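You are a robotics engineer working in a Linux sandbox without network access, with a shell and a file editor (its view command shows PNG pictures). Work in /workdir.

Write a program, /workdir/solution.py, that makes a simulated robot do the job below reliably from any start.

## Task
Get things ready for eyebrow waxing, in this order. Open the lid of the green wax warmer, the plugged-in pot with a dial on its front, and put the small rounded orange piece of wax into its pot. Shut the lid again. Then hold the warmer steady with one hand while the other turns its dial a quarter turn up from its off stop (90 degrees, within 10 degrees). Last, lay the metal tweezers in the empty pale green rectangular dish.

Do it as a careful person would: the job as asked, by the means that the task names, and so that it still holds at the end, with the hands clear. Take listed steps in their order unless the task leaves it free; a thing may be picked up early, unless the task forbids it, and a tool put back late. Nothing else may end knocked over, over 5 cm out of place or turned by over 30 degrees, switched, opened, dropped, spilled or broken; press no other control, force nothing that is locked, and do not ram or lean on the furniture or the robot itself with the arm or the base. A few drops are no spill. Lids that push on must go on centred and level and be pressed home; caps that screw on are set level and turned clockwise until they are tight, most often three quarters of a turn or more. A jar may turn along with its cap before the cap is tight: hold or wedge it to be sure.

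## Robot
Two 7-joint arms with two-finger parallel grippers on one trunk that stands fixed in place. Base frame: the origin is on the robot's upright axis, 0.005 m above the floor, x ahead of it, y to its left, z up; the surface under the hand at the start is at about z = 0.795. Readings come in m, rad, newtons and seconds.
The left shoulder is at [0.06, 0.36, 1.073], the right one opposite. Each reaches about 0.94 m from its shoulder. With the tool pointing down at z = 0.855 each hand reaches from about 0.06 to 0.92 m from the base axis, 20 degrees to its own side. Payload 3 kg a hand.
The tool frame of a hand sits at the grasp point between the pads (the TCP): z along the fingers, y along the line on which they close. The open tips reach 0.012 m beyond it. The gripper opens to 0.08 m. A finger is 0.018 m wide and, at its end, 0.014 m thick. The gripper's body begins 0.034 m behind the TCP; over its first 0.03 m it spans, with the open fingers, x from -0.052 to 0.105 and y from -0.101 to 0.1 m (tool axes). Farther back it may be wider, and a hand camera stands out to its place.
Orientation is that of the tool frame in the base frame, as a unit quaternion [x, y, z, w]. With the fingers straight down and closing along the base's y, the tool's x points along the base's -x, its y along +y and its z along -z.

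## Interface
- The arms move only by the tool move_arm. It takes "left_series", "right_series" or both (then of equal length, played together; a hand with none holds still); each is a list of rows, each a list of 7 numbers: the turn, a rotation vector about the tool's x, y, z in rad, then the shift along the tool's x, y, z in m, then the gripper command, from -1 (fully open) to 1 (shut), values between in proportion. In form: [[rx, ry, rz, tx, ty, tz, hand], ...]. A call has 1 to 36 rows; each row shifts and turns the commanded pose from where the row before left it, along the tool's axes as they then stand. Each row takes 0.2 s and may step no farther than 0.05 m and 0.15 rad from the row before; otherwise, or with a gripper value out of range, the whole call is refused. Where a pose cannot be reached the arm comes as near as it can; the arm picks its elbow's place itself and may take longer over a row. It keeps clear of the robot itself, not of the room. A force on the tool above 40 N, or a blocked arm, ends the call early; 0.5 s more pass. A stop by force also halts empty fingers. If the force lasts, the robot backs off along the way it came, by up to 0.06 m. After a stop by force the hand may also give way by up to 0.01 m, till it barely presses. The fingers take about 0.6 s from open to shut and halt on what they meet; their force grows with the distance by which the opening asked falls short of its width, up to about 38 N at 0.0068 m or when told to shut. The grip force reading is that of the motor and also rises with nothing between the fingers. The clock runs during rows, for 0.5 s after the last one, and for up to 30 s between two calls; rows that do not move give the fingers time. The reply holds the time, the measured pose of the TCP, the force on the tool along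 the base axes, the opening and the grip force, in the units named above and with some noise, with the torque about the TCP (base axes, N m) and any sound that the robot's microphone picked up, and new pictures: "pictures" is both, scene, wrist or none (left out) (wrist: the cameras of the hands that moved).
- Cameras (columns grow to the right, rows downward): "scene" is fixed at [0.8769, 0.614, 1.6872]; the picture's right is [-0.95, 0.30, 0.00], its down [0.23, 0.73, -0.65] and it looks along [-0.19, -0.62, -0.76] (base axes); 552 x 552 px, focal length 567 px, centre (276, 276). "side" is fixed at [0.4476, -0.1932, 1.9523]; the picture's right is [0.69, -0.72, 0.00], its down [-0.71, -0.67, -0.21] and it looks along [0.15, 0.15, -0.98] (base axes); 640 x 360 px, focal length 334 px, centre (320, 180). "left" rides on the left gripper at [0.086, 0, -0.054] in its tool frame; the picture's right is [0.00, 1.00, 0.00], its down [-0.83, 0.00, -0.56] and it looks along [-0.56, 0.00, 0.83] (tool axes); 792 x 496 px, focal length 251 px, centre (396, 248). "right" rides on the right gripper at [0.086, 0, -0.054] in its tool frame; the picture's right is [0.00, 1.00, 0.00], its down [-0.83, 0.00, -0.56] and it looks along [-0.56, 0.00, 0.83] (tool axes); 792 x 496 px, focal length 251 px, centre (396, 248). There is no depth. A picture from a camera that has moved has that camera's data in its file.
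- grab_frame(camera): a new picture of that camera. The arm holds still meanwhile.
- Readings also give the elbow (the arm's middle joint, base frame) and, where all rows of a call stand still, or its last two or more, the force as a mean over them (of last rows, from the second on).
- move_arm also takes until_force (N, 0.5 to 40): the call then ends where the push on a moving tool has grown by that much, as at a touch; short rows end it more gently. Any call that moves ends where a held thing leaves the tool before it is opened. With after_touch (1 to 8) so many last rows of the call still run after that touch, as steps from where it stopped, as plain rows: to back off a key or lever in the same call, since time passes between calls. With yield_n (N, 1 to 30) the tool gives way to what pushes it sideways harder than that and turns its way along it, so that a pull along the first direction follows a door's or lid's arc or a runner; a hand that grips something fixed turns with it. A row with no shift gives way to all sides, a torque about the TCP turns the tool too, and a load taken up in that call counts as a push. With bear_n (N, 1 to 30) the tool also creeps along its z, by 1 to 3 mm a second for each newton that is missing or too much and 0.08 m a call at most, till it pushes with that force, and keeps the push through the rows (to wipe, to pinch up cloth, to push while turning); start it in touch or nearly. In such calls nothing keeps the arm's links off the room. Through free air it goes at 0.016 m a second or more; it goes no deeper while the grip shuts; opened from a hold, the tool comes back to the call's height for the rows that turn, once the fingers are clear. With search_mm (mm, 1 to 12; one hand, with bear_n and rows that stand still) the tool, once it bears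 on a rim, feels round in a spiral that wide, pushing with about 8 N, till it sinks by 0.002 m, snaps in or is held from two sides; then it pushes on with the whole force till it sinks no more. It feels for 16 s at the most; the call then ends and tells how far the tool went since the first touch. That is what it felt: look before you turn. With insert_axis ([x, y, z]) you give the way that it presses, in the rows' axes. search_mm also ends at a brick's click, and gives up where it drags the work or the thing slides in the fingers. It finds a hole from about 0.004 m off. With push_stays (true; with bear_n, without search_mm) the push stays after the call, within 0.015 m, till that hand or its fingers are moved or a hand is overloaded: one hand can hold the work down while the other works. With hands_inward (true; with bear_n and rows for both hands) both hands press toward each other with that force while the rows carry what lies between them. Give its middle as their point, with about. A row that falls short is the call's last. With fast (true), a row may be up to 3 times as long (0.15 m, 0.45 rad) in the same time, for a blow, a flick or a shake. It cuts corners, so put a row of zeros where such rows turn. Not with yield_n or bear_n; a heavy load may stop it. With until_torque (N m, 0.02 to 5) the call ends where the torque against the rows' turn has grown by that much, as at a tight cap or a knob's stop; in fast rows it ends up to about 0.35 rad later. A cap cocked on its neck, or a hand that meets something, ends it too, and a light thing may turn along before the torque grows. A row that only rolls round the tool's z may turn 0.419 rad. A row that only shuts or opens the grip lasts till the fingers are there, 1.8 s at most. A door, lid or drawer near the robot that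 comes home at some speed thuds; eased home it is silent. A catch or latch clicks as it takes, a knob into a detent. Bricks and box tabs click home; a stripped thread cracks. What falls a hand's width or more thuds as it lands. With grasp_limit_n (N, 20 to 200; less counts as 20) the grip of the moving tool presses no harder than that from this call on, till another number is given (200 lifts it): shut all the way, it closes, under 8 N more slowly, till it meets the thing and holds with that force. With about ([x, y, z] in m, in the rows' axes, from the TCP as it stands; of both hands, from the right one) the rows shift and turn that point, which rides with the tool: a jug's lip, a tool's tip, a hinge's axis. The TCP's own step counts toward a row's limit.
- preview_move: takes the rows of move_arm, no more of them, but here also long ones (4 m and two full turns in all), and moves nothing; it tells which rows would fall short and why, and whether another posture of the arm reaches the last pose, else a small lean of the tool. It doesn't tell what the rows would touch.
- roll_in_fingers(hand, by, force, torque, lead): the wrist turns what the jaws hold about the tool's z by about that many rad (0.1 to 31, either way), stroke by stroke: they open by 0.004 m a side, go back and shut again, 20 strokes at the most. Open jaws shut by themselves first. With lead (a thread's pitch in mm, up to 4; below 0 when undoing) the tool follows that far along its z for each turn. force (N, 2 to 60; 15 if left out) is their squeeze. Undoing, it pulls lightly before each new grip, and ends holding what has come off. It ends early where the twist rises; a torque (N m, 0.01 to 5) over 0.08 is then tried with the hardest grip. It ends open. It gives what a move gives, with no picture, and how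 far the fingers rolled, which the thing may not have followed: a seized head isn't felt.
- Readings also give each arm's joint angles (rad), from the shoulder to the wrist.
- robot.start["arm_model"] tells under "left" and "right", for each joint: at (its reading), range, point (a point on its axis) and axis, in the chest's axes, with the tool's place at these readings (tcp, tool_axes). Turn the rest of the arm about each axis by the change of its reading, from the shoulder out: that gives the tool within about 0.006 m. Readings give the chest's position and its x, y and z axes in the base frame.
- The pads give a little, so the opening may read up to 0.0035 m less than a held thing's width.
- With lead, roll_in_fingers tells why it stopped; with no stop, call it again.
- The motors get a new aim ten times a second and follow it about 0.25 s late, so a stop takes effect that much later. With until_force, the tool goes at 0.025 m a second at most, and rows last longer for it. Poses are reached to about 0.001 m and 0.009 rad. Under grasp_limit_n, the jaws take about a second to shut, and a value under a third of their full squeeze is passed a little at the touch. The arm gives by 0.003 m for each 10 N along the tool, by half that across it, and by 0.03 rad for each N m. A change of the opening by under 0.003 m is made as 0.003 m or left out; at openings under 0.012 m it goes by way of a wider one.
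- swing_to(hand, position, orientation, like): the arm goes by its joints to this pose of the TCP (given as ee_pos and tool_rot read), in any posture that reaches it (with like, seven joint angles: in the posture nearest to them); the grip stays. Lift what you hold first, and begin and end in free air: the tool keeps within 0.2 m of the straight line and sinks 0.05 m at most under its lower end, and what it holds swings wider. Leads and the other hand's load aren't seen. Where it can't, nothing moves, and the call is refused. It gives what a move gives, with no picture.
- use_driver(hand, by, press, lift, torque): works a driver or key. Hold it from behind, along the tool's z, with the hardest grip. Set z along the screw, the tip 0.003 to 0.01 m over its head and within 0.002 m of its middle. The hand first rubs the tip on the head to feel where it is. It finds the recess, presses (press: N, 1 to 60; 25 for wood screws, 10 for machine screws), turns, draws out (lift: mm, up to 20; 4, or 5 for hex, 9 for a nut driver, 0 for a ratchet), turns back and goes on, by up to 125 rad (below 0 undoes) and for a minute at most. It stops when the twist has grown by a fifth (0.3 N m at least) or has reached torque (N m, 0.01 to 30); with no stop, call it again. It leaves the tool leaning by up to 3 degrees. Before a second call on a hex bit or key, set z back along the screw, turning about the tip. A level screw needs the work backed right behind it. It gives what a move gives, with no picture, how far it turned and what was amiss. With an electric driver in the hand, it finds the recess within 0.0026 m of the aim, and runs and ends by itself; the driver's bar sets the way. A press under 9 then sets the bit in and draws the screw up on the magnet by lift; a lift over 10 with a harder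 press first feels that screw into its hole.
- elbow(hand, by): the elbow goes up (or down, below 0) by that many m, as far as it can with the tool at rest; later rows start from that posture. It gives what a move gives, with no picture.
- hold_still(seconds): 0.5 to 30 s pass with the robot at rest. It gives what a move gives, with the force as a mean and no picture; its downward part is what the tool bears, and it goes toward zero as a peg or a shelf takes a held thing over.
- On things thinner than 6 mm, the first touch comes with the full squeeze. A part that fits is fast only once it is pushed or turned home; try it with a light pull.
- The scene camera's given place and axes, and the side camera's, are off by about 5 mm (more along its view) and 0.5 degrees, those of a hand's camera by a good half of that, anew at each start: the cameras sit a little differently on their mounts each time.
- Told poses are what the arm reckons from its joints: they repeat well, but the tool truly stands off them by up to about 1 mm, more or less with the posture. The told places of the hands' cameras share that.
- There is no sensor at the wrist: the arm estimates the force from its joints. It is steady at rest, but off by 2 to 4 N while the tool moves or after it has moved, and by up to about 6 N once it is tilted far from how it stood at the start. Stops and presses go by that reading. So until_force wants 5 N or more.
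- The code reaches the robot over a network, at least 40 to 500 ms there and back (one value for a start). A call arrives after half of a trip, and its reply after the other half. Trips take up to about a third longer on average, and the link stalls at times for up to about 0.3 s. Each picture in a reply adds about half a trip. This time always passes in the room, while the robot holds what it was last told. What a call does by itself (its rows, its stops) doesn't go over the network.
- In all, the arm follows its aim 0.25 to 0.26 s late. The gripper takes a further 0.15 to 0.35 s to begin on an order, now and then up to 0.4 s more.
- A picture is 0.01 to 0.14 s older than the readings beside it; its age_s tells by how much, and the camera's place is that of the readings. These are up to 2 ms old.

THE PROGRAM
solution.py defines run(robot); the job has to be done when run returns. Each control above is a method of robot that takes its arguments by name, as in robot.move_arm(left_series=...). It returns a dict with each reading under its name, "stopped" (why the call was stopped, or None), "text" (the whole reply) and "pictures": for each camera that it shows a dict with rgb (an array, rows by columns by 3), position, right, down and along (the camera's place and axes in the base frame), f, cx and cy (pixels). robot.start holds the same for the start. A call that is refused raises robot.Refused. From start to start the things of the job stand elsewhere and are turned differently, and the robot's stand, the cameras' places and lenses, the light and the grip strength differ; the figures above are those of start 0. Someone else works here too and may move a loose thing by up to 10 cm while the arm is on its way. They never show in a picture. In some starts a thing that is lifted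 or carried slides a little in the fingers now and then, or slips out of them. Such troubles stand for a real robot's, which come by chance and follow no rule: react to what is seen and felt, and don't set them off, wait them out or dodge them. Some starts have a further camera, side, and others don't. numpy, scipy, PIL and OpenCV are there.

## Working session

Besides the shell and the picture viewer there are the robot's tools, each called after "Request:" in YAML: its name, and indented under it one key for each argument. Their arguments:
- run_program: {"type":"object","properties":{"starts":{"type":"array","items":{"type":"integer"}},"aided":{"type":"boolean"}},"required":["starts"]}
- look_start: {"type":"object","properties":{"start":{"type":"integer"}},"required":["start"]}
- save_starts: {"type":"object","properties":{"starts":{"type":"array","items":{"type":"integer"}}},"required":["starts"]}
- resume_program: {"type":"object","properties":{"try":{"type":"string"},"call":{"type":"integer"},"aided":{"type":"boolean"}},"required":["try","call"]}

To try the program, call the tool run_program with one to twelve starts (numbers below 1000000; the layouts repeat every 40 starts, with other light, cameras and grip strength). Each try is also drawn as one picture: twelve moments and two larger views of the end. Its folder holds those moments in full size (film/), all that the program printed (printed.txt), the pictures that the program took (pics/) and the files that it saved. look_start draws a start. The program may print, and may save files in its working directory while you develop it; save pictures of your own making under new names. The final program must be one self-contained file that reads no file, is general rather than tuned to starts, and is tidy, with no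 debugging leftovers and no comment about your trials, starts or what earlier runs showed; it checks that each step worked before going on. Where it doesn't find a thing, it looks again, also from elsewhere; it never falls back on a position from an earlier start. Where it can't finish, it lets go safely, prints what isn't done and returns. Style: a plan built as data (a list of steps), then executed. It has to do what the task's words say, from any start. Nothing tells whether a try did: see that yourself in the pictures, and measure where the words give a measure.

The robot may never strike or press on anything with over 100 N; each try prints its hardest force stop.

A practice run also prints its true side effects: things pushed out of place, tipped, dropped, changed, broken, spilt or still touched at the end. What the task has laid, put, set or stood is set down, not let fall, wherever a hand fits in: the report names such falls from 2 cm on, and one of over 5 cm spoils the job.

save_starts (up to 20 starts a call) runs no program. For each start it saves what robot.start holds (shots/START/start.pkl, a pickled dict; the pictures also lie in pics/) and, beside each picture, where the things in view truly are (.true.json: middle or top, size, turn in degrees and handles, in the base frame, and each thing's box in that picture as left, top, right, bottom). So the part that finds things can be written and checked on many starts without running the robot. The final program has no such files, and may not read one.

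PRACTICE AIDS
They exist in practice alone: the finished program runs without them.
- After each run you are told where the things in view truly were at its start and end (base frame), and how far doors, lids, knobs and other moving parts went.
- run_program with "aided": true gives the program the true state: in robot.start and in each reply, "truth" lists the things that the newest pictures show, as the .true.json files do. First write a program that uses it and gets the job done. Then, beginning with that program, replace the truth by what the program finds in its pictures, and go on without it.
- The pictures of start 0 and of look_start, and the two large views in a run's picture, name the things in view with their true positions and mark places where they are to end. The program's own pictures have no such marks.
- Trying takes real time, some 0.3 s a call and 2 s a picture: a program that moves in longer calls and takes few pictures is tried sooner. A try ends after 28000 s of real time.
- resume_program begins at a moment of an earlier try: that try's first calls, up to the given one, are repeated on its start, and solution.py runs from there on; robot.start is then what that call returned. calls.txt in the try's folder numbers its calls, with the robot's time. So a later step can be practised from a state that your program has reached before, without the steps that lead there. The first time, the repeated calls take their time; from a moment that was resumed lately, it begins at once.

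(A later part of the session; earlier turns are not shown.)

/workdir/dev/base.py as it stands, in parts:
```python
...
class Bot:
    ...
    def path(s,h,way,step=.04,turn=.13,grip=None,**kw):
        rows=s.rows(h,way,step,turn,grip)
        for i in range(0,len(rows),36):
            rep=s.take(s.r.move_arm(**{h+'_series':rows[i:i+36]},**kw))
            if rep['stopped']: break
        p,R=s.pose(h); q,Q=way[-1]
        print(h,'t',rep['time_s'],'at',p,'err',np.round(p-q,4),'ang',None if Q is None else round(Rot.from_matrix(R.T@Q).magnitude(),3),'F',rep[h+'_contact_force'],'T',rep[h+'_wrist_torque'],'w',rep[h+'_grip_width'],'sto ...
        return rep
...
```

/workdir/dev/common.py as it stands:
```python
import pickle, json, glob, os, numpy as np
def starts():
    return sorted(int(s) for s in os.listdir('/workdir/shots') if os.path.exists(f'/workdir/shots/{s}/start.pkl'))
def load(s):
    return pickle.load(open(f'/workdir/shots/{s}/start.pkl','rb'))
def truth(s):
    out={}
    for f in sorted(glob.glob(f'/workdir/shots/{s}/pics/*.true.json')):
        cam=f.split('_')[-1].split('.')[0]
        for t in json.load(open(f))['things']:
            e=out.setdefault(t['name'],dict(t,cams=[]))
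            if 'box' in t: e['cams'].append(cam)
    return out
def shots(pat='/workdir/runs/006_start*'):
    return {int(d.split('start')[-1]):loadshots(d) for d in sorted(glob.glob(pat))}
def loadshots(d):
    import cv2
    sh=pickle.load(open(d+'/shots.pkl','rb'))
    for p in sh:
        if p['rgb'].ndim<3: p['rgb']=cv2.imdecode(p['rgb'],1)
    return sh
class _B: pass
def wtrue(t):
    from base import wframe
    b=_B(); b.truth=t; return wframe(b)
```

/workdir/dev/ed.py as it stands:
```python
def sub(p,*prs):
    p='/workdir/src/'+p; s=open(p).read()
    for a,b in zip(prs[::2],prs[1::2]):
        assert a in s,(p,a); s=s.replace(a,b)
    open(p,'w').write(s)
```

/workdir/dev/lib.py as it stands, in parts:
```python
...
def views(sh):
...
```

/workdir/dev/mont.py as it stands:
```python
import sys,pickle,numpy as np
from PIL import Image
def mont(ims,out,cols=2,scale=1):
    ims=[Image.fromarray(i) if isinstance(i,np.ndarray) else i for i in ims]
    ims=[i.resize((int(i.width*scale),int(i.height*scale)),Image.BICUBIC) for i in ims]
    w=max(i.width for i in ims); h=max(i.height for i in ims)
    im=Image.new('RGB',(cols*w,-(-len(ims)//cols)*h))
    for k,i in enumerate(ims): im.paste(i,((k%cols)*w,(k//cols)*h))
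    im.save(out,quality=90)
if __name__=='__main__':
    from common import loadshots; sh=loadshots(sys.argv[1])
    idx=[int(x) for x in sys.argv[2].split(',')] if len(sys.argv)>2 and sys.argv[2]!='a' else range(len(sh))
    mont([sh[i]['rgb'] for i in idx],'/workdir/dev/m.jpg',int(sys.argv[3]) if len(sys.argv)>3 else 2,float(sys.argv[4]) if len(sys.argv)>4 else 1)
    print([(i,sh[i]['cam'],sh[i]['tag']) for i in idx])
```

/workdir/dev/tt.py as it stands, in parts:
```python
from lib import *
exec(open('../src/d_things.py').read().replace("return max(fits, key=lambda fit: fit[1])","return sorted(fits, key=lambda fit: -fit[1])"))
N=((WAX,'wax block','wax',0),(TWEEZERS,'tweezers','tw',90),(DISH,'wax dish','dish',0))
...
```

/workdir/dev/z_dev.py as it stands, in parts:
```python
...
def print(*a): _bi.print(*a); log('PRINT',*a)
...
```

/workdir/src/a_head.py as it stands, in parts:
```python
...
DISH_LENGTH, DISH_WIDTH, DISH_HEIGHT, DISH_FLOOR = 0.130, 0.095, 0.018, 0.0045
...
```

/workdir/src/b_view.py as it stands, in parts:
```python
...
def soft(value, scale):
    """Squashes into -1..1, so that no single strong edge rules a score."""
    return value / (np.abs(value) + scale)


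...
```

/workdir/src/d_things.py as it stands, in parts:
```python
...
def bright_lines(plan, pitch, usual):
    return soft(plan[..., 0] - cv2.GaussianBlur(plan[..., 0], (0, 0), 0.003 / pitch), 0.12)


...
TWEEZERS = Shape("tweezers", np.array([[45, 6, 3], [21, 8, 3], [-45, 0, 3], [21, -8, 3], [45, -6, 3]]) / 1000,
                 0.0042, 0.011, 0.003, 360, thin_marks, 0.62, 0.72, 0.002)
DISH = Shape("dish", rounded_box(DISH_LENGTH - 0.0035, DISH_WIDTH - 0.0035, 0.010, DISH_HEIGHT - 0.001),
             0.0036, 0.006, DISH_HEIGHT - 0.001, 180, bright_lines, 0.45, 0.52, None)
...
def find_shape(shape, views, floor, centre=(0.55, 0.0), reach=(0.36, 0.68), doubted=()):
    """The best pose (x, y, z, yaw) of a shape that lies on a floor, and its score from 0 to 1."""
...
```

View /workdir/dev/m.jpg

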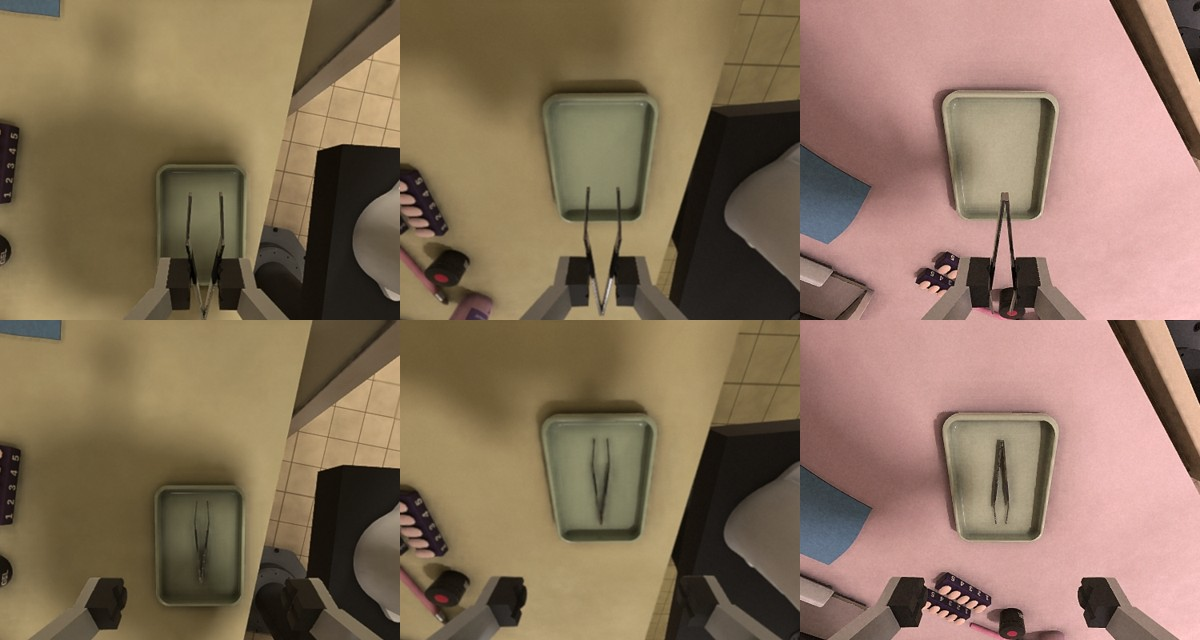

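```bash
cd /workdir/dev; cat > tt2.py <<'E'
from lib import *
import lib
NAME={'wax':'wax block','dish':'wax dish','tweezers':'tweezers'}
def both(shape,V,floor,T,*a):
    t=np.array(T[NAME[shape.name]]['middle']); p,q=find_shape(shape,V,floor,*a); p2,q2=find_shape(shape,V,floor,*a,doubted=[p]*9)
    e=np.linalg.norm(p[:2]-t[:2])*1000
    return f"{shape.name[:2]} {q:.2f}/{q2:.2f}"+(f" e{e:.0f}" if e>5 else '')+(f" @{p2[:2]}" if shape is TWEEZERS and q2>.6 else '')
for d in sorted(sum([glob.glob('../runs/'+a) for a in sys.argv[1:]],[])):
    if not os.path.exists(d+'/shots.pkl'): continue
    sh=[p for p in views(loadshots(d)) if 'lay_tw' in p['tag']]
    if len(sh)!=5: continue
    V=[p['view'] for p in sh]; z=sh[0]['warmer'][2]; T=sh[2]['truth']; c=lambda n:np.array(sh[3 if n=='wax dish' else 2]['truth'][n]['middle'][:2])
    print(d[8:],both(DISH,V[:2],z,T),both(DISH,V[3:4],z,T,c('wax dish'),(.18,.18)),'|',both(TWEEZERS,V[:2],z,T),both(TWEEZERS,V[2:3],z,T,c('tweezers'),(.18,.18)),both(TWEEZERS,V[4:],z+DISH_FLOOR,sh[4]['truth'],c('wax dish'),(.07,.07)))
E
python - <<'E'
from ed import sub
sub('d_things.py','''    return soft(plan[..., 0] - cv2.GaussianBlur(plan[..., 0], (0, 0), 0.003 / pitch), 0.12)''','''    fine, coarse = (cv2.GaussianBlur(plan[..., 0], (0, 0), blur / pitch) for blur in (0.0013, 0.003))
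    return soft(fine - coarse, 0.06)''')
E
python tt2.py '016*' '013*' > /tmp/a.txt & python tt2.py '014*' '015*' '011*'; wait; cat /tmp/a.txt
```

```text
Traceback (most recent call last):
  File "/workdir/dev/tt2.py", line 13, in <module>
    print(d[8:],both(DISH,V[:2],z,T),both(DISH,V[3:4],z,T,c('wax dish'),(.18,.18)),'|',both(TWEEZERS,V[:2],z,T),both(TWEEZERS,V[2:3],z,T,c('tweezers'),(.18,.18)),both(TWEEZERS,V[4:],z+DISH_FLOOR,sh[4]['truth'],c('wax dish'),(.07,.07)))
                ~~~~^^^^^^^^^^^^^^^^
  File "/workdir/dev/tt2.py", line 5, in both
    t=np.array(T[NAME[shape.name]]['middle']); p,q=find_shape(shape,V,floor,*a); p2,q2=find_shape(shape,V,floor,*a,doubted=[p]*9)
               ~~~~~~~~~~~~~~~~~~~^^^^^^^^^^
KeyError: 'middle'
Traceback (most recent call last):
  File "/workdir/dev/tt2.py", line 13, in <module>
    print(d[8:],both(DISH,V[:2],z,T),both(DISH,V[3:4],z,T,c('wax dish'),(.18,.18)),'|',both(TWEEZERS,V[:2],z,T),both(TWEEZERS,V[2:3],z,T,c('tweezers'),(.18,.18)),both(TWEEZERS,V[4:],z+DISH_FLOOR,sh[4]['truth'],c('wax dish'),(.07,.07)))
                ~~~~^^^^^^^^^^^^^^^^
  File "/workdir/dev/tt2.py", line 5, in both
    t=np.array(T[NAME[shape.name]]['middle']); p,q=find_shape(shape,V,floor,*a); p2,q2=find_shape(shape,V,floor,*a,doubted=[p]*9)
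               ~~~~~~~~~~~~~~~~~~~^^^^^^^^^^
KeyError: 'middle'
```

```bash
cd /workdir && ls . src dev runs | head -120 && cat build.sh && wc -l src/*
```

```text
.:
__pycache__
build.sh
dev
pics
runs
shots
solution.py
src
start0

dev:
base.py
common.py
e1.py
e12.py
e2.py
e3.py
e4.py
e5.py
ed.py
fing.py
g_job_old1.txt
geo.py
kin.py
lg.sh
lib.py
m.jpg
m2.jpg
m_scene0.jpg
m_scene1.jpg
m_scene2.jpg
m_w.jpg
mock.py
mont.py
o1
o2
pts.npy
sum.sh
t.py
t33.py
tp.py
tt.py
tt2.py
tw.py
tw2.py
tw3.py
z_dev.py

runs:
003_start0
004_start12
005_start0
006_start16
006_start18
006_start22
006_start3
006_start32
006_start33
006_start5
006_start6
007_start22
008_start22
009_start12
010_start11
010_start12
011_start0
011_start11
011_start12
012_start12
013_start0
013_start12
013_start33
014_start18
014_start3
014_start32
014_start33
015_start1
015_start18
015_start32
015_start38
016_start38
016_start44
016_start45
016_start46
016_start54

src:
a_head.py
b_view.py
c_warmer.py
d_things.py
e_arm.py
f_body.py
g_job.py
h_plan.py
#!/bin/bash
# build.sh [final|dev] [experiment]
cd /workdir
if [ "$1" = final ]; then cat src/[a-y]_*.py > solution.py; else cat src/[a-y]_*.py $2 dev/z_dev.py > solution.py; fi
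python -m py_compile solution.py && wc -l solution.py
  152 src/a_head.py
  118 src/b_view.py
  107 src/c_warmer.py
   94 src/d_things.py
  111 src/e_arm.py
  190 src/f_body.py
  417 src/g_job.py
   42 src/h_plan.py
 1231 total
```

```bash
cd /workdir && cat src/g_job.py src/h_plan.py
```

```text
# ---------------------------------------------------------------- the job

Load = namedtuple("Load", "hand shape source")


def tip_drop(tilt):
    """How far the lowest edge of the fingertips lies under the TCP."""
    return TIP * np.cos(np.radians(tilt)) + 0.009 * abs(np.sin(np.radians(tilt)))


class Job(Mover):
    """The steps. Each one looks before it acts and raises Trouble unless it sees that it worked."""

    def __init__(self, robot):
        super().__init__(robot)
        self.load, self.level_known, self.mistaken = None, False, []
        self.survey_shifts = itertools.cycle((0.0, 0.09, -0.04))

    def at(self, point, axes):
        """A tool pose, given in the warmer's frame."""
        return place(self.warmer, point), spin(Z, self.warmer[3]) @ axes

    # ------------------------------------------------------------ looking

    def survey(self):
        """Finds the warmer and maps what stands around it."""
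        aside, views = next(self.survey_shifts), {hand: [] for hand in HANDS}
        for hand in HANDS:
            stations = [(np.array([x, (y + aside) * SIDE[hand], ROUGH_COUNTER + z]), aim(0, 15)) for x, y, z in STATIONS]
            if self.clutter:
                self.park(OTHER[hand])
                self.go([Option(hand, 0, stations)])
            for station in stations:
                self.move(hand, [station], step=0.045)
                views[hand].append(self.look(hand))
        pose, quality = max((find_warmer(seen, ROUGH_COUNTER) for seen in views.values()), key=lambda fit: fit[1])
        if quality < WARMER_LEAST:
            raise Trouble("the wax warmer is not to be seen")
        self.warmer, self.lid, self.level_known = pose, lid_angle(sum(views.values(), []), pose), False
        points = [stereo_points(seen[1], seen[::2], pose[2] - 0.04, pose[2] + 0.35) for seen in views.values()]
        self.clutter = Clutter(np.vstack(points), pose)

    def see_warmer(self, hand):
        """Measures the warmer's pose from where the hand is; gives the view."""
        view = self.look(hand)
        pose, quality = find_warmer([view], self.warmer[2], self.warmer, self.level_known)
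        if quality < WARMER_LEAST:
            raise Lost("the wax warmer is no longer where it was")
        self.warmer = pose
        return view

    def near_warmer(self, options, opening=JAW, touching=False):
        """Goes to the start of a way at the warmer, following it if it has been moved; gives the view."""
        for _ in range(4):
            before = self.warmer
            view = self.see_warmer(self.go(options(), opening, touching).hand)
            if not has_moved(before, self.warmer):
                return view
        raise Lost("the wax warmer does not stay in its place")

    def read_lid(self, hand):
        """Measures the lid from half to the side, where its angle shows best."""
        self.jaws(hand, JAW)
        view = self.near_warmer(lambda: [
            Option(hand, abs(28 - aside) / 10, [self.at(turn @ [-0.13, 0, 0.21], turn @ aim(0, 32 + max(self.lid, 0) / 8))])
            for aside in (28, 18, 8) for turn in [spin(Z, -aside * SIDE[hand])]])
        self.lid = lid_angle([view], self.warmer)
        return self.lid

    def read_dial(self):
        """Measures the dial from low in front of it."""
        def options(hands):
            return [Option(hand, 20 * z, [self.at([-0.115, 0.01, z], aim(0, tilt))])
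                    for hand in hands for z in (0.13, 0.15, 0.17) for tilt in (40, 52)]

        hand = self.prefer(options(HANDS))
        self.jaws(hand, JAW)
        angle = dial_angle(self.near_warmer(lambda: options([hand])), self.warmer)
        if angle is None:
            raise Trouble("the dial's pointer is not to be seen")
        return angle

    def search(self, *shapes):
        """Finds loose things on the counter, looking from other places until they show."""
        found = {shape.name: (None, 0.0) for shape in shapes}
        for x, y, z in LOOKOUTS:
            views = []
            for hand in sorted(HANDS, key=lambda hand: -self.pose(hand)[0][0]):
                self.jaws(hand, JAW)
                self.go([Option(hand, 0, [(np.array([x, y * SIDE[hand], self.warmer[2] + z]), aim())])])
                views.append(self.look(hand))
            for shape in shapes:
                fit = find_shape(shape, views, self.warmer[2], doubted=[spot for name, spot in self.mistaken if name == shape.name])
                found[shape.name] = max(found[shape.name], fit, key=lambda fit: fit[1])
            if all(found[shape.name][1] > shape.sure for shape in shapes):
                break
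        for shape in shapes:
            if found[shape.name][1] < shape.least:
                raise Trouble(f"no {shape.name} to be seen")
        return [found[shape.name][0] for shape in shapes]

    def near_thing(self, shape, pose, options, opening):
        """Brings a hand over a loose thing, following it if it has been moved; gives the way down."""
        for _ in range(4):
            before, view = pose, self.look(self.go(options(pose, None), opening).hand)
            pose, quality = find_shape(shape, [view], pose[2], pose[:2], (0.18, 0.18))
            if quality < shape.least:
                break
            if not has_moved(before, pose, shape.symmetry):
                return self.go(options(pose, view), opening)
        self.mistaken.append((shape.name, before))
        raise Trouble(f"no {shape.name} at the expected place")

    # ------------------------------------------------------------ taking and setting down

    def lower(self, hand, way, onto=False):
        """Goes down a way, gently at the end; with onto, till the fingertips have felt the ground."""
        self.move(hand, way[:-1], step=0.02)
        self.move(hand, [shifted(way[-1], -0.005 * Z * onto)], step=0.003, until_force=6)
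        if onto:
            self.move(hand, [shifted(self.pose(hand), 0.0007 * Z)])
        return np.linalg.norm(self.pose(hand)[0] - way[-1][0])

    def take(self, shape, chosen, opening, onto=False):
        hand, way = chosen.hand, chosen.way
        self.jaws(hand, opening)
        if self.lower(hand, way, onto) < 0.008:
            self.jaws(hand, 0)
            self.load = Load(hand, shape, chosen)
        self.move(hand, way[1:2], step=0.015)
        self.check_load(shape)

    def check_load(self, shape):
        if not self.carries():
            raise Trouble(f"no {shape.name} in the fingers")

    def carries(self):
        if self.load and self.opening(self.load.hand) < self.load.shape.thinnest:
            self.load = None
        return self.load is not None

    def jaws(self, hand, opening):
        """Leaves alone the fingers that carry something."""
        return self.opening(hand) if self.carries() and self.load.hand == hand else super().jaws(hand, opening)

    def release(self, way, by):
        hand, self.load = self.load.hand, None
        self.jaws(hand, self.opening(hand) + by)
        self.move(hand, way, step=0.015)

    def let_go(self):
        """Sets a carried thing back down where it was taken."""
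        if self.carries():
            chosen = self.go([self.load.source._replace(cost=0)], self.opening(self.load.hand))
            self.lower(chosen.hand, chosen.way)
            self.release(chosen.way[:1], 0.016)

    # ------------------------------------------------------------ lid

    def tab_pose(self, angle, tilts, outward=0.0):
        """The pinch on the lid's tab; the tool's tilt runs between two values as the lid opens."""
        point = lid_points(HINGE - (TAB_REACH + outward) * X, angle)
        return backed(self.at(point, aim(0, np.interp(angle, (0, 90), tilts))), 0.006)

    def lid_options(self, goals, hands):
        """Ways to the tab and with it round the hinge, with some reach to spare at the end."""
        options = []
        for hand, (number, goal), *tilts in itertools.product(hands, enumerate(goals), (42, 52), (62, 74, 86)):
            arc = [self.tab_pose(angle, tilts) for angle in np.linspace(self.lid, goal + 2, 7)]
            cost = 0.3 * number + (abs(tilts[0] - 52) + abs(tilts[1] - 74)) / 100
            options.append(Option(hand, cost, [backed(arc[0], 0.04), *arc], (goal, tilts)))
        return options

    def lead_lid(self, hand, goal, tilts):
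        """Pinches the lid's tab from both sides and leads it to an angle."""
        shares = np.linspace(0, 1, 17)
        # A flattened arc bears down on the light warmer instead of lifting it.
        pinch, *arc, end = (self.tab_pose(self.lid + share * (goal - self.lid), tilts, 0.002 * self.lid / 90 - sag)
                            for share, sag in zip(shares, 0.0015 * np.sin(np.pi * shares)))
        try:
            if not self.move(hand, [backed(pinch, 0.04), pinch], step=0.005, until_force=8):
                raise Trouble("the fingers met something on their way to the lid's tab")
            if abs(self.jaws(hand, 0) - TAB_WIDTH) > 0.006:
                raise Trouble("the fingers missed the lid's tab")
            self.lid = max(goal, 0)
            if self.move(hand, arc, step=0.008):
                self.move(hand, [end], step=0.0015, until_force=12)
        finally:
            self.jaws(hand, TAB_OPENING)
            self.move(hand, [backed(self.pose(hand), 0.04)], step=0.015)

    def push_lid(self, hand, goal, tilts):
        """Pushes the raised lid on with shut fingers; a pinch would drag the warmer along."""
        self.jaws(hand, 0)
        arc = [self.tab_pose(angle - PUSH_LAG, tilts, -0.004) for angle in np.linspace(self.lid - 6, goal, 7)]
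        self.move(hand, [backed(arc[0], 0.025), *arc], step=0.005, until_force=12)
        self.lid = goal
        self.move(hand, [backed(self.pose(hand), 0.04)], step=0.015)

    def open_lid(self):
        hand = self.prefer(self.lid_options(LID_GOALS, HANDS), TAB_OPENING, True)
        if self.read_lid(hand) >= LID_OPEN:
            return
        self.jaws(hand, TAB_OPENING)
        if self.lid < LID_RAISED / 2:
            self.near_warmer(lambda: self.lid_options(LID_GOALS, [hand]), TAB_OPENING, True)
            self.level_known = True
        goal, tilts = self.go(self.lid_options(LID_GOALS, [hand]), TAB_OPENING, True).detail
        if self.lid < LID_RAISED - 8:
            self.lead_lid(hand, LID_RAISED, tilts)
        self.push_lid(hand, goal, tilts)
        if self.read_lid(hand) < LID_OPEN:
            raise Trouble(f"the lid stands at {self.lid:.0f} degrees")

    def shut_lid(self):
        self.read_lid(max(HANDS, key=lambda hand: self.pose(hand)[0][0]))
        hand = self.prefer(self.lid_options([LID_HOME], HANDS), TAB_OPENING, True)
        self.jaws(hand, TAB_OPENING)
        self.lead_lid(hand, *self.go(self.lid_options([LID_HOME], [hand]), TAB_OPENING, True).detail)
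        if self.read_lid(hand) > LID_SHUT:
            raise Trouble(f"the lid stands at {self.lid:.0f} degrees")

    # ------------------------------------------------------------ wax

    def pot_options(self, hands):
        options = []
        for hand, heading, tilt, z in itertools.product(hands, (0, 12, 24), (14, 22, 30, 38), (0.078, 0.082, 0.086, 0.09)):
            turn = spin(Z, -heading * SIDE[hand])
            for height in (0.15, 0.2):
                points = turn @ [-0.11, 0, height], [-0.008, 0, z + 0.055], [-0.002, 0, z]
                options.append(Option(hand, 150 * (z - 0.078) + tilt / 100 + 4 * height,
                                      [self.at(point, turn @ aim(0, tilt)) for point in points], (heading, tilt, z)))
        return options

    @staticmethod
    def wax_options(hand, pose, view):
        """Grips from above; with a view, those count less whose fingers would not land on bare counter."""
        options = []
        for heading in range(-180, 180, 30):
            spots = place([*pose[:3], heading], [[x, y, 0.005] for x in (-0.009, 0, 0.009) for y in (-0.04, -0.033, 0.033, 0.04)])
            marks = strength(view.colours(spots) - view.colours(spots, 5.0)).mean() if view else 0
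            for tilt in (0, 12, 22, -15, -30):
                grip = (pose[:3] + (0.005 + tip_drop(tilt)) * Z, aim(heading, tilt))
                grip = shifted(grip, -0.005 * grip[1][:, 2] * [1, 1, 0])
                options.append(Option(hand, abs(tilt - 10) / 60 + abs(heading) / 600 + 8 * max(marks - 0.06, 0),
                                      [shifted(grip, z * Z) for z in (0.11, 0.06, 0.03, 0)], (heading, tilt)))
        return options

    def wax_in_pot(self, hand):
        self.jaws(hand, JAW)
        view = self.near_warmer(lambda: [Option(hand, tilt / 100, [self.at([-0.04, 0, 0.2], aim(-heading * SIDE[hand], tilt))])
                                         for heading in (0, 12, 24) for tilt in (14, 22, 30)])
        pose, quality = find_shape(WAX, [view], self.warmer[2] + POT_FLOOR, self.warmer[:2], (0.06, 0.06))
        return quality > 0.5 and np.linalg.norm(pose[:2] - self.warmer[:2]) < POT_RADIUS

    def load_wax(self):
        if not self.carries():
            if self.lid < LID_OPEN:
                self.open_lid()
            try:
                pose, = self.search(WAX)
            except Trouble:
                if self.wax_in_pot(self.prefer(self.pot_options(HANDS), 2 * WAX_RADIUS, True)):
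                    return
                raise
            able = [hand for hand in HANDS if self.rank(self.wax_options(hand, pose, None), WAX_OPENING, alone=True)]
            hand = self.prefer(self.pot_options(able), 2 * WAX_RADIUS, True)
            self.take(WAX, self.near_thing(WAX, pose, partial(self.wax_options, hand), WAX_OPENING), WAX_OPENING)
        hand = self.load.hand
        self.near_warmer(lambda: self.pot_options([hand]), 2 * WAX_RADIUS, True)
        way = self.go(self.pot_options([hand]), 2 * WAX_RADIUS, True).way
        self.check_load(WAX)
        if self.lower(hand, way) > 0.015:
            self.move(hand, way[1:2])
            raise Trouble("the hand met something on its way into the pot")
        self.release(way[1:2], 0.008)
        if not self.wax_in_pot(hand):
            raise Trouble("the wax is not to be seen in the pot")

    # ------------------------------------------------------------ dial

    def dial_pose(self, tilt, lean):
        """The grip on the dial, camera up, leaning clockwise about the dial's axis."""
        turn, reach = spin(X, lean), PANEL_X - 0.0025 - tip_drop(90 - tilt)
        return self.at(DIAL_FACE * [0, 1, 1] + turn @ [reach, 0, 0.001], turn @ aim(0, tilt, 180))

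    def dial_options(self, hand):
        """The low dial leaves the wide hand room only for short strokes between two leans."""
        options = []
        for tilt, (low, high) in itertools.product((30, 34, 39, 45, 52, 60), LEANS):
            middle = self.dial_pose(tilt, (low + high) / 2)
            way = [shifted(middle, spin(Z, self.warmer[3]) @ [-0.11, 0.025 * SIDE[hand], 0.07]), backed(middle, 0.035),
                   self.dial_pose(tilt, low), self.dial_pose(tilt, high)]
            options.append(Option(hand, 12 / (high - low), way, (tilt, low, high)))
        return options

    def hold_options(self, hand):
        """The warmer is too wide for the jaws, so one pad goes on its lid and one against its side."""
        options, slope = [], np.degrees(np.arcsin((LID_TOP - HOLD_POINT[2]) / JAW))
        places = [side * around for side in (1, -1) for around in range(30, 151, 15)]
        for around, skew, lean, roll in itertools.product(places, (-30, -15, 0, 15, 30), range(-50, 51, 10), (0, 180)):
            turn, axes = spin(Z, around), aim(180 + skew, slope, 90) @ spin(Y, lean)
            pad = [0.009 * np.sign(-axes[2, 0].round(3)), JAW / 2 * np.sign(-axes[2, 1]), TIP]
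            touch = self.at(turn @ (HOLD_POINT - axes @ pad), turn @ axes @ spin(Z, roll))
            options.append(Option(hand, (abs(skew) + abs(lean) / 2) / 100, [touch, shifted(touch, 0.045 * Z)], (around, skew, lean, roll)))
        return options

    def share_out(self):
        """The ways of the holding and of the turning hand that leave each other the most room."""
        least, pair = np.inf, None
        for hand in HANDS:
            holds = self.rank(self.hold_options(hand), JAW, True, seeds=5)
            balls = self.arms[hand].balls(np.reshape([hold.postures[0] for hold in holds], (-1, 7)), JAW)
            for turn in self.rank(self.dial_options(OTHER[hand]), DIAL_OPENING, True, seeds=20):
                cost = turn.cost + np.array([hold.cost for hold in holds])
                open_to = np.flatnonzero(cost < least)
                if not open_to.size:
                    break
                crowding = np.max([self.arms_crowding(hand, balls[open_to], theirs)
                                   for theirs in self.arms[turn.hand].balls(turn.postures, DIAL_OPENING)], 0)
                cost = cost[open_to] + np.where(crowding < 0.9, 4 * crowding ** 2, np.inf)
                if cost.min() < least:
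                    least, pair = cost.min(), (holds[open_to[cost.argmin()]], turn)
        if pair is None:
            raise Cramped("there is no room for both hands at the warmer")
        return pair

    def steady(self, hand, touch, above):
        """Presses one pad on the lid, closes the other against the side, and keeps pressing."""
        self.move(hand, [above, shifted(touch, -0.008 * Z)], step=0.003, until_force=6)
        for opening in (JAW, HOLD_OPENING):
            self.jaws(hand, opening)
            self.play(hand, np.zeros((8, 6)), bear_n=HOLD_FORCE, push_stays=True, insert_axis=(-Z @ touch[1]).tolist())
        if abs(self.pose(hand)[0][2] - touch[0][2]) > 0.012:
            raise Trouble("the holding hand missed the warmer")

    def twist_dial(self, hand, by):
        self.jaws(hand, JAW)
        before = self.warmer
        self.near_warmer(lambda: self.dial_options(hand), DIAL_OPENING, True)
        if has_moved(before, self.warmer):
            raise Trouble("the warmer has left the holding hand")
        self.jaws(hand, DIAL_OPENING)
        chosen = self.go(self.dial_options(hand), DIAL_OPENING, True)
        (afar, ahead, *_), (tilt, low, high) = chosen.way, chosen.detail
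        count = int(abs(by) / (high - low)) + 1
        stroke = [self.dial_pose(tilt, (low + high) / 2 + share * by / count) for share in np.linspace(-0.5, 0.5, 5)]
        try:
            self.move(hand, [ahead, backed(stroke[0], 0.025)], step=0.02)
            if not self.move(hand, stroke[:1], step=0.004, until_force=8):
                raise Trouble("the fingers met something on their way to the dial")
            for number in range(count):
                if number:
                    self.jaws(hand, DIAL_OPENING)
                    self.move(hand, stroke[-2::-1])
                if abs(self.jaws(hand, 0) - 2 * DIAL_RADIUS) > 0.006:
                    raise Trouble("the fingers missed the dial")
                self.move(hand, stroke[1:], turn=0.08)
        finally:
            self.jaws(hand, DIAL_OPENING)
            self.move(hand, [backed(self.pose(hand), 0.025), ahead, afar], step=0.02)

    def turn_dial(self):
        missing = DIAL_GOAL - self.read_dial()
        if abs(missing) > DIAL_TOLERANCE:
            self.clear_hands()
            hold, turn = self.share_out()
            self.travel(turn.hand, turn.postures[0])
            self.jaws(hold.hand, JAW)
            self.travel(hold.hand, hold.postures[1])
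            try:
                self.steady(hold.hand, *hold.way)
                self.twist_dial(turn.hand, missing)
            finally:
                self.move(hold.hand, hold.way[1:], step=0.015)
            self.park(hold.hand)
            missing = DIAL_GOAL - self.read_dial()
        if abs(missing) > DIAL_TOLERANCE:
            raise Trouble(f"the dial stands at {DIAL_GOAL - missing:.0f} degrees")

    # ------------------------------------------------------------ tweezers

    @staticmethod
    def lengthwise_options(hand, height, pose, view=None):
        """Ways straight down onto a long thing, with the fingers closing across it."""
        options = []
        for heading, tilt in itertools.product((0, 180), (0, 15, -15, -30)):
            grip = (pose[:3] + (height + tip_drop(tilt)) * Z, aim(pose[3] + heading, tilt))
            options.append(Option(hand, abs(tilt) / 8, [shifted(grip, z * Z) for z in (0.12, 0.06, 0.024, 0)], (heading, tilt)))
        return options

    def lay_tweezers(self):
        if self.carries():
            dish, = self.search(DISH)
        else:
            dish, pose = self.search(DISH, TWEEZERS)
            hand = self.prefer([Option(hand, a.cost + b.cost, [a.way[-1], a.way[0], b.way[0], b.way[-1]]) for hand in HANDS
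                                for a in self.lengthwise_options(hand, 0, pose)
                                for b in self.lengthwise_options(hand, DISH_FLOOR, dish)], TWEEZERS_OPENING)
            chosen = self.near_thing(TWEEZERS, pose, partial(self.lengthwise_options, hand, 0), TWEEZERS_OPENING)
            self.take(TWEEZERS, chosen, TWEEZERS_OPENING, onto=True)
        hand = self.load.hand
        way = self.near_thing(DISH, dish, partial(self.lengthwise_options, hand, DISH_FLOOR), TWEEZERS_OPENING).way
        self.check_load(TWEEZERS)
        if self.lower(hand, way, onto=True) > 0.012:
            self.move(hand, way[:1])
            raise Trouble("the hand met something on its way into the dish")
        self.release(way[:1], 0.014)
        self.jaws(hand, JAW)
        view = self.look(hand)
        dish, _ = find_shape(DISH, [view], dish[2], way[0][0][:2], (0.12, 0.12))
        pose, quality = find_shape(TWEEZERS, [view], dish[2] + DISH_FLOOR, dish[:2], (0.07, 0.07))
        ends = (place(pose, TWEEZERS.outline) - dish[:3]) @ spin(Z, dish[3])
        if quality < TWEEZERS.least - 0.1 or (np.abs(ends[:, :2]) > [DISH_LENGTH / 2, DISH_WIDTH / 2]).any():
            raise Trouble("the tweezers are not to be seen in the dish")


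# ---------------------------------------------------------------- the plan

Step = namedtuple("Step", "name action tries")

PLAN = [
    Step("find the wax warmer", Job.survey, 3),
    Step("open the warmer's lid", Job.open_lid, 4),
    Step("put the wax into the pot", Job.load_wax, 6),
    Step("shut the lid", Job.shut_lid, 4),
    Step("hold the warmer and turn its dial a quarter turn", Job.turn_dial, 4),
    Step("lay the tweezers in the dish", Job.lay_tweezers, 6),
    Step("take the hands away", Job.clear_hands, 2),
]
GIVING_UP = [Step("set down what is held", Job.let_go, 2), PLAN[-1]]


def attempt(job, step):
    """Tries a step until it has worked or its tries are used up."""
    lost = False
    for number in range(step.tries):
        try:
            if lost:
                job.survey()
                lost = False
            step.action(job)
            return True
        except (Trouble, job.robot.Refused) as trouble:
            print(f"{step.name}: {trouble}")
            lost = lost or isinstance(trouble, Lost) or (isinstance(trouble, Cramped) and number > 0)
    return False


def run(robot):
    job = Job(robot)
    for number, step in enumerate(PLAN):
        if not attempt(job, step):
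            for last in GIVING_UP if job.clutter else []:
                attempt(job, last)
            print("Not done: " + "; ".join(left.name for left in PLAN[number:]))
            return
    print("Done.")
```

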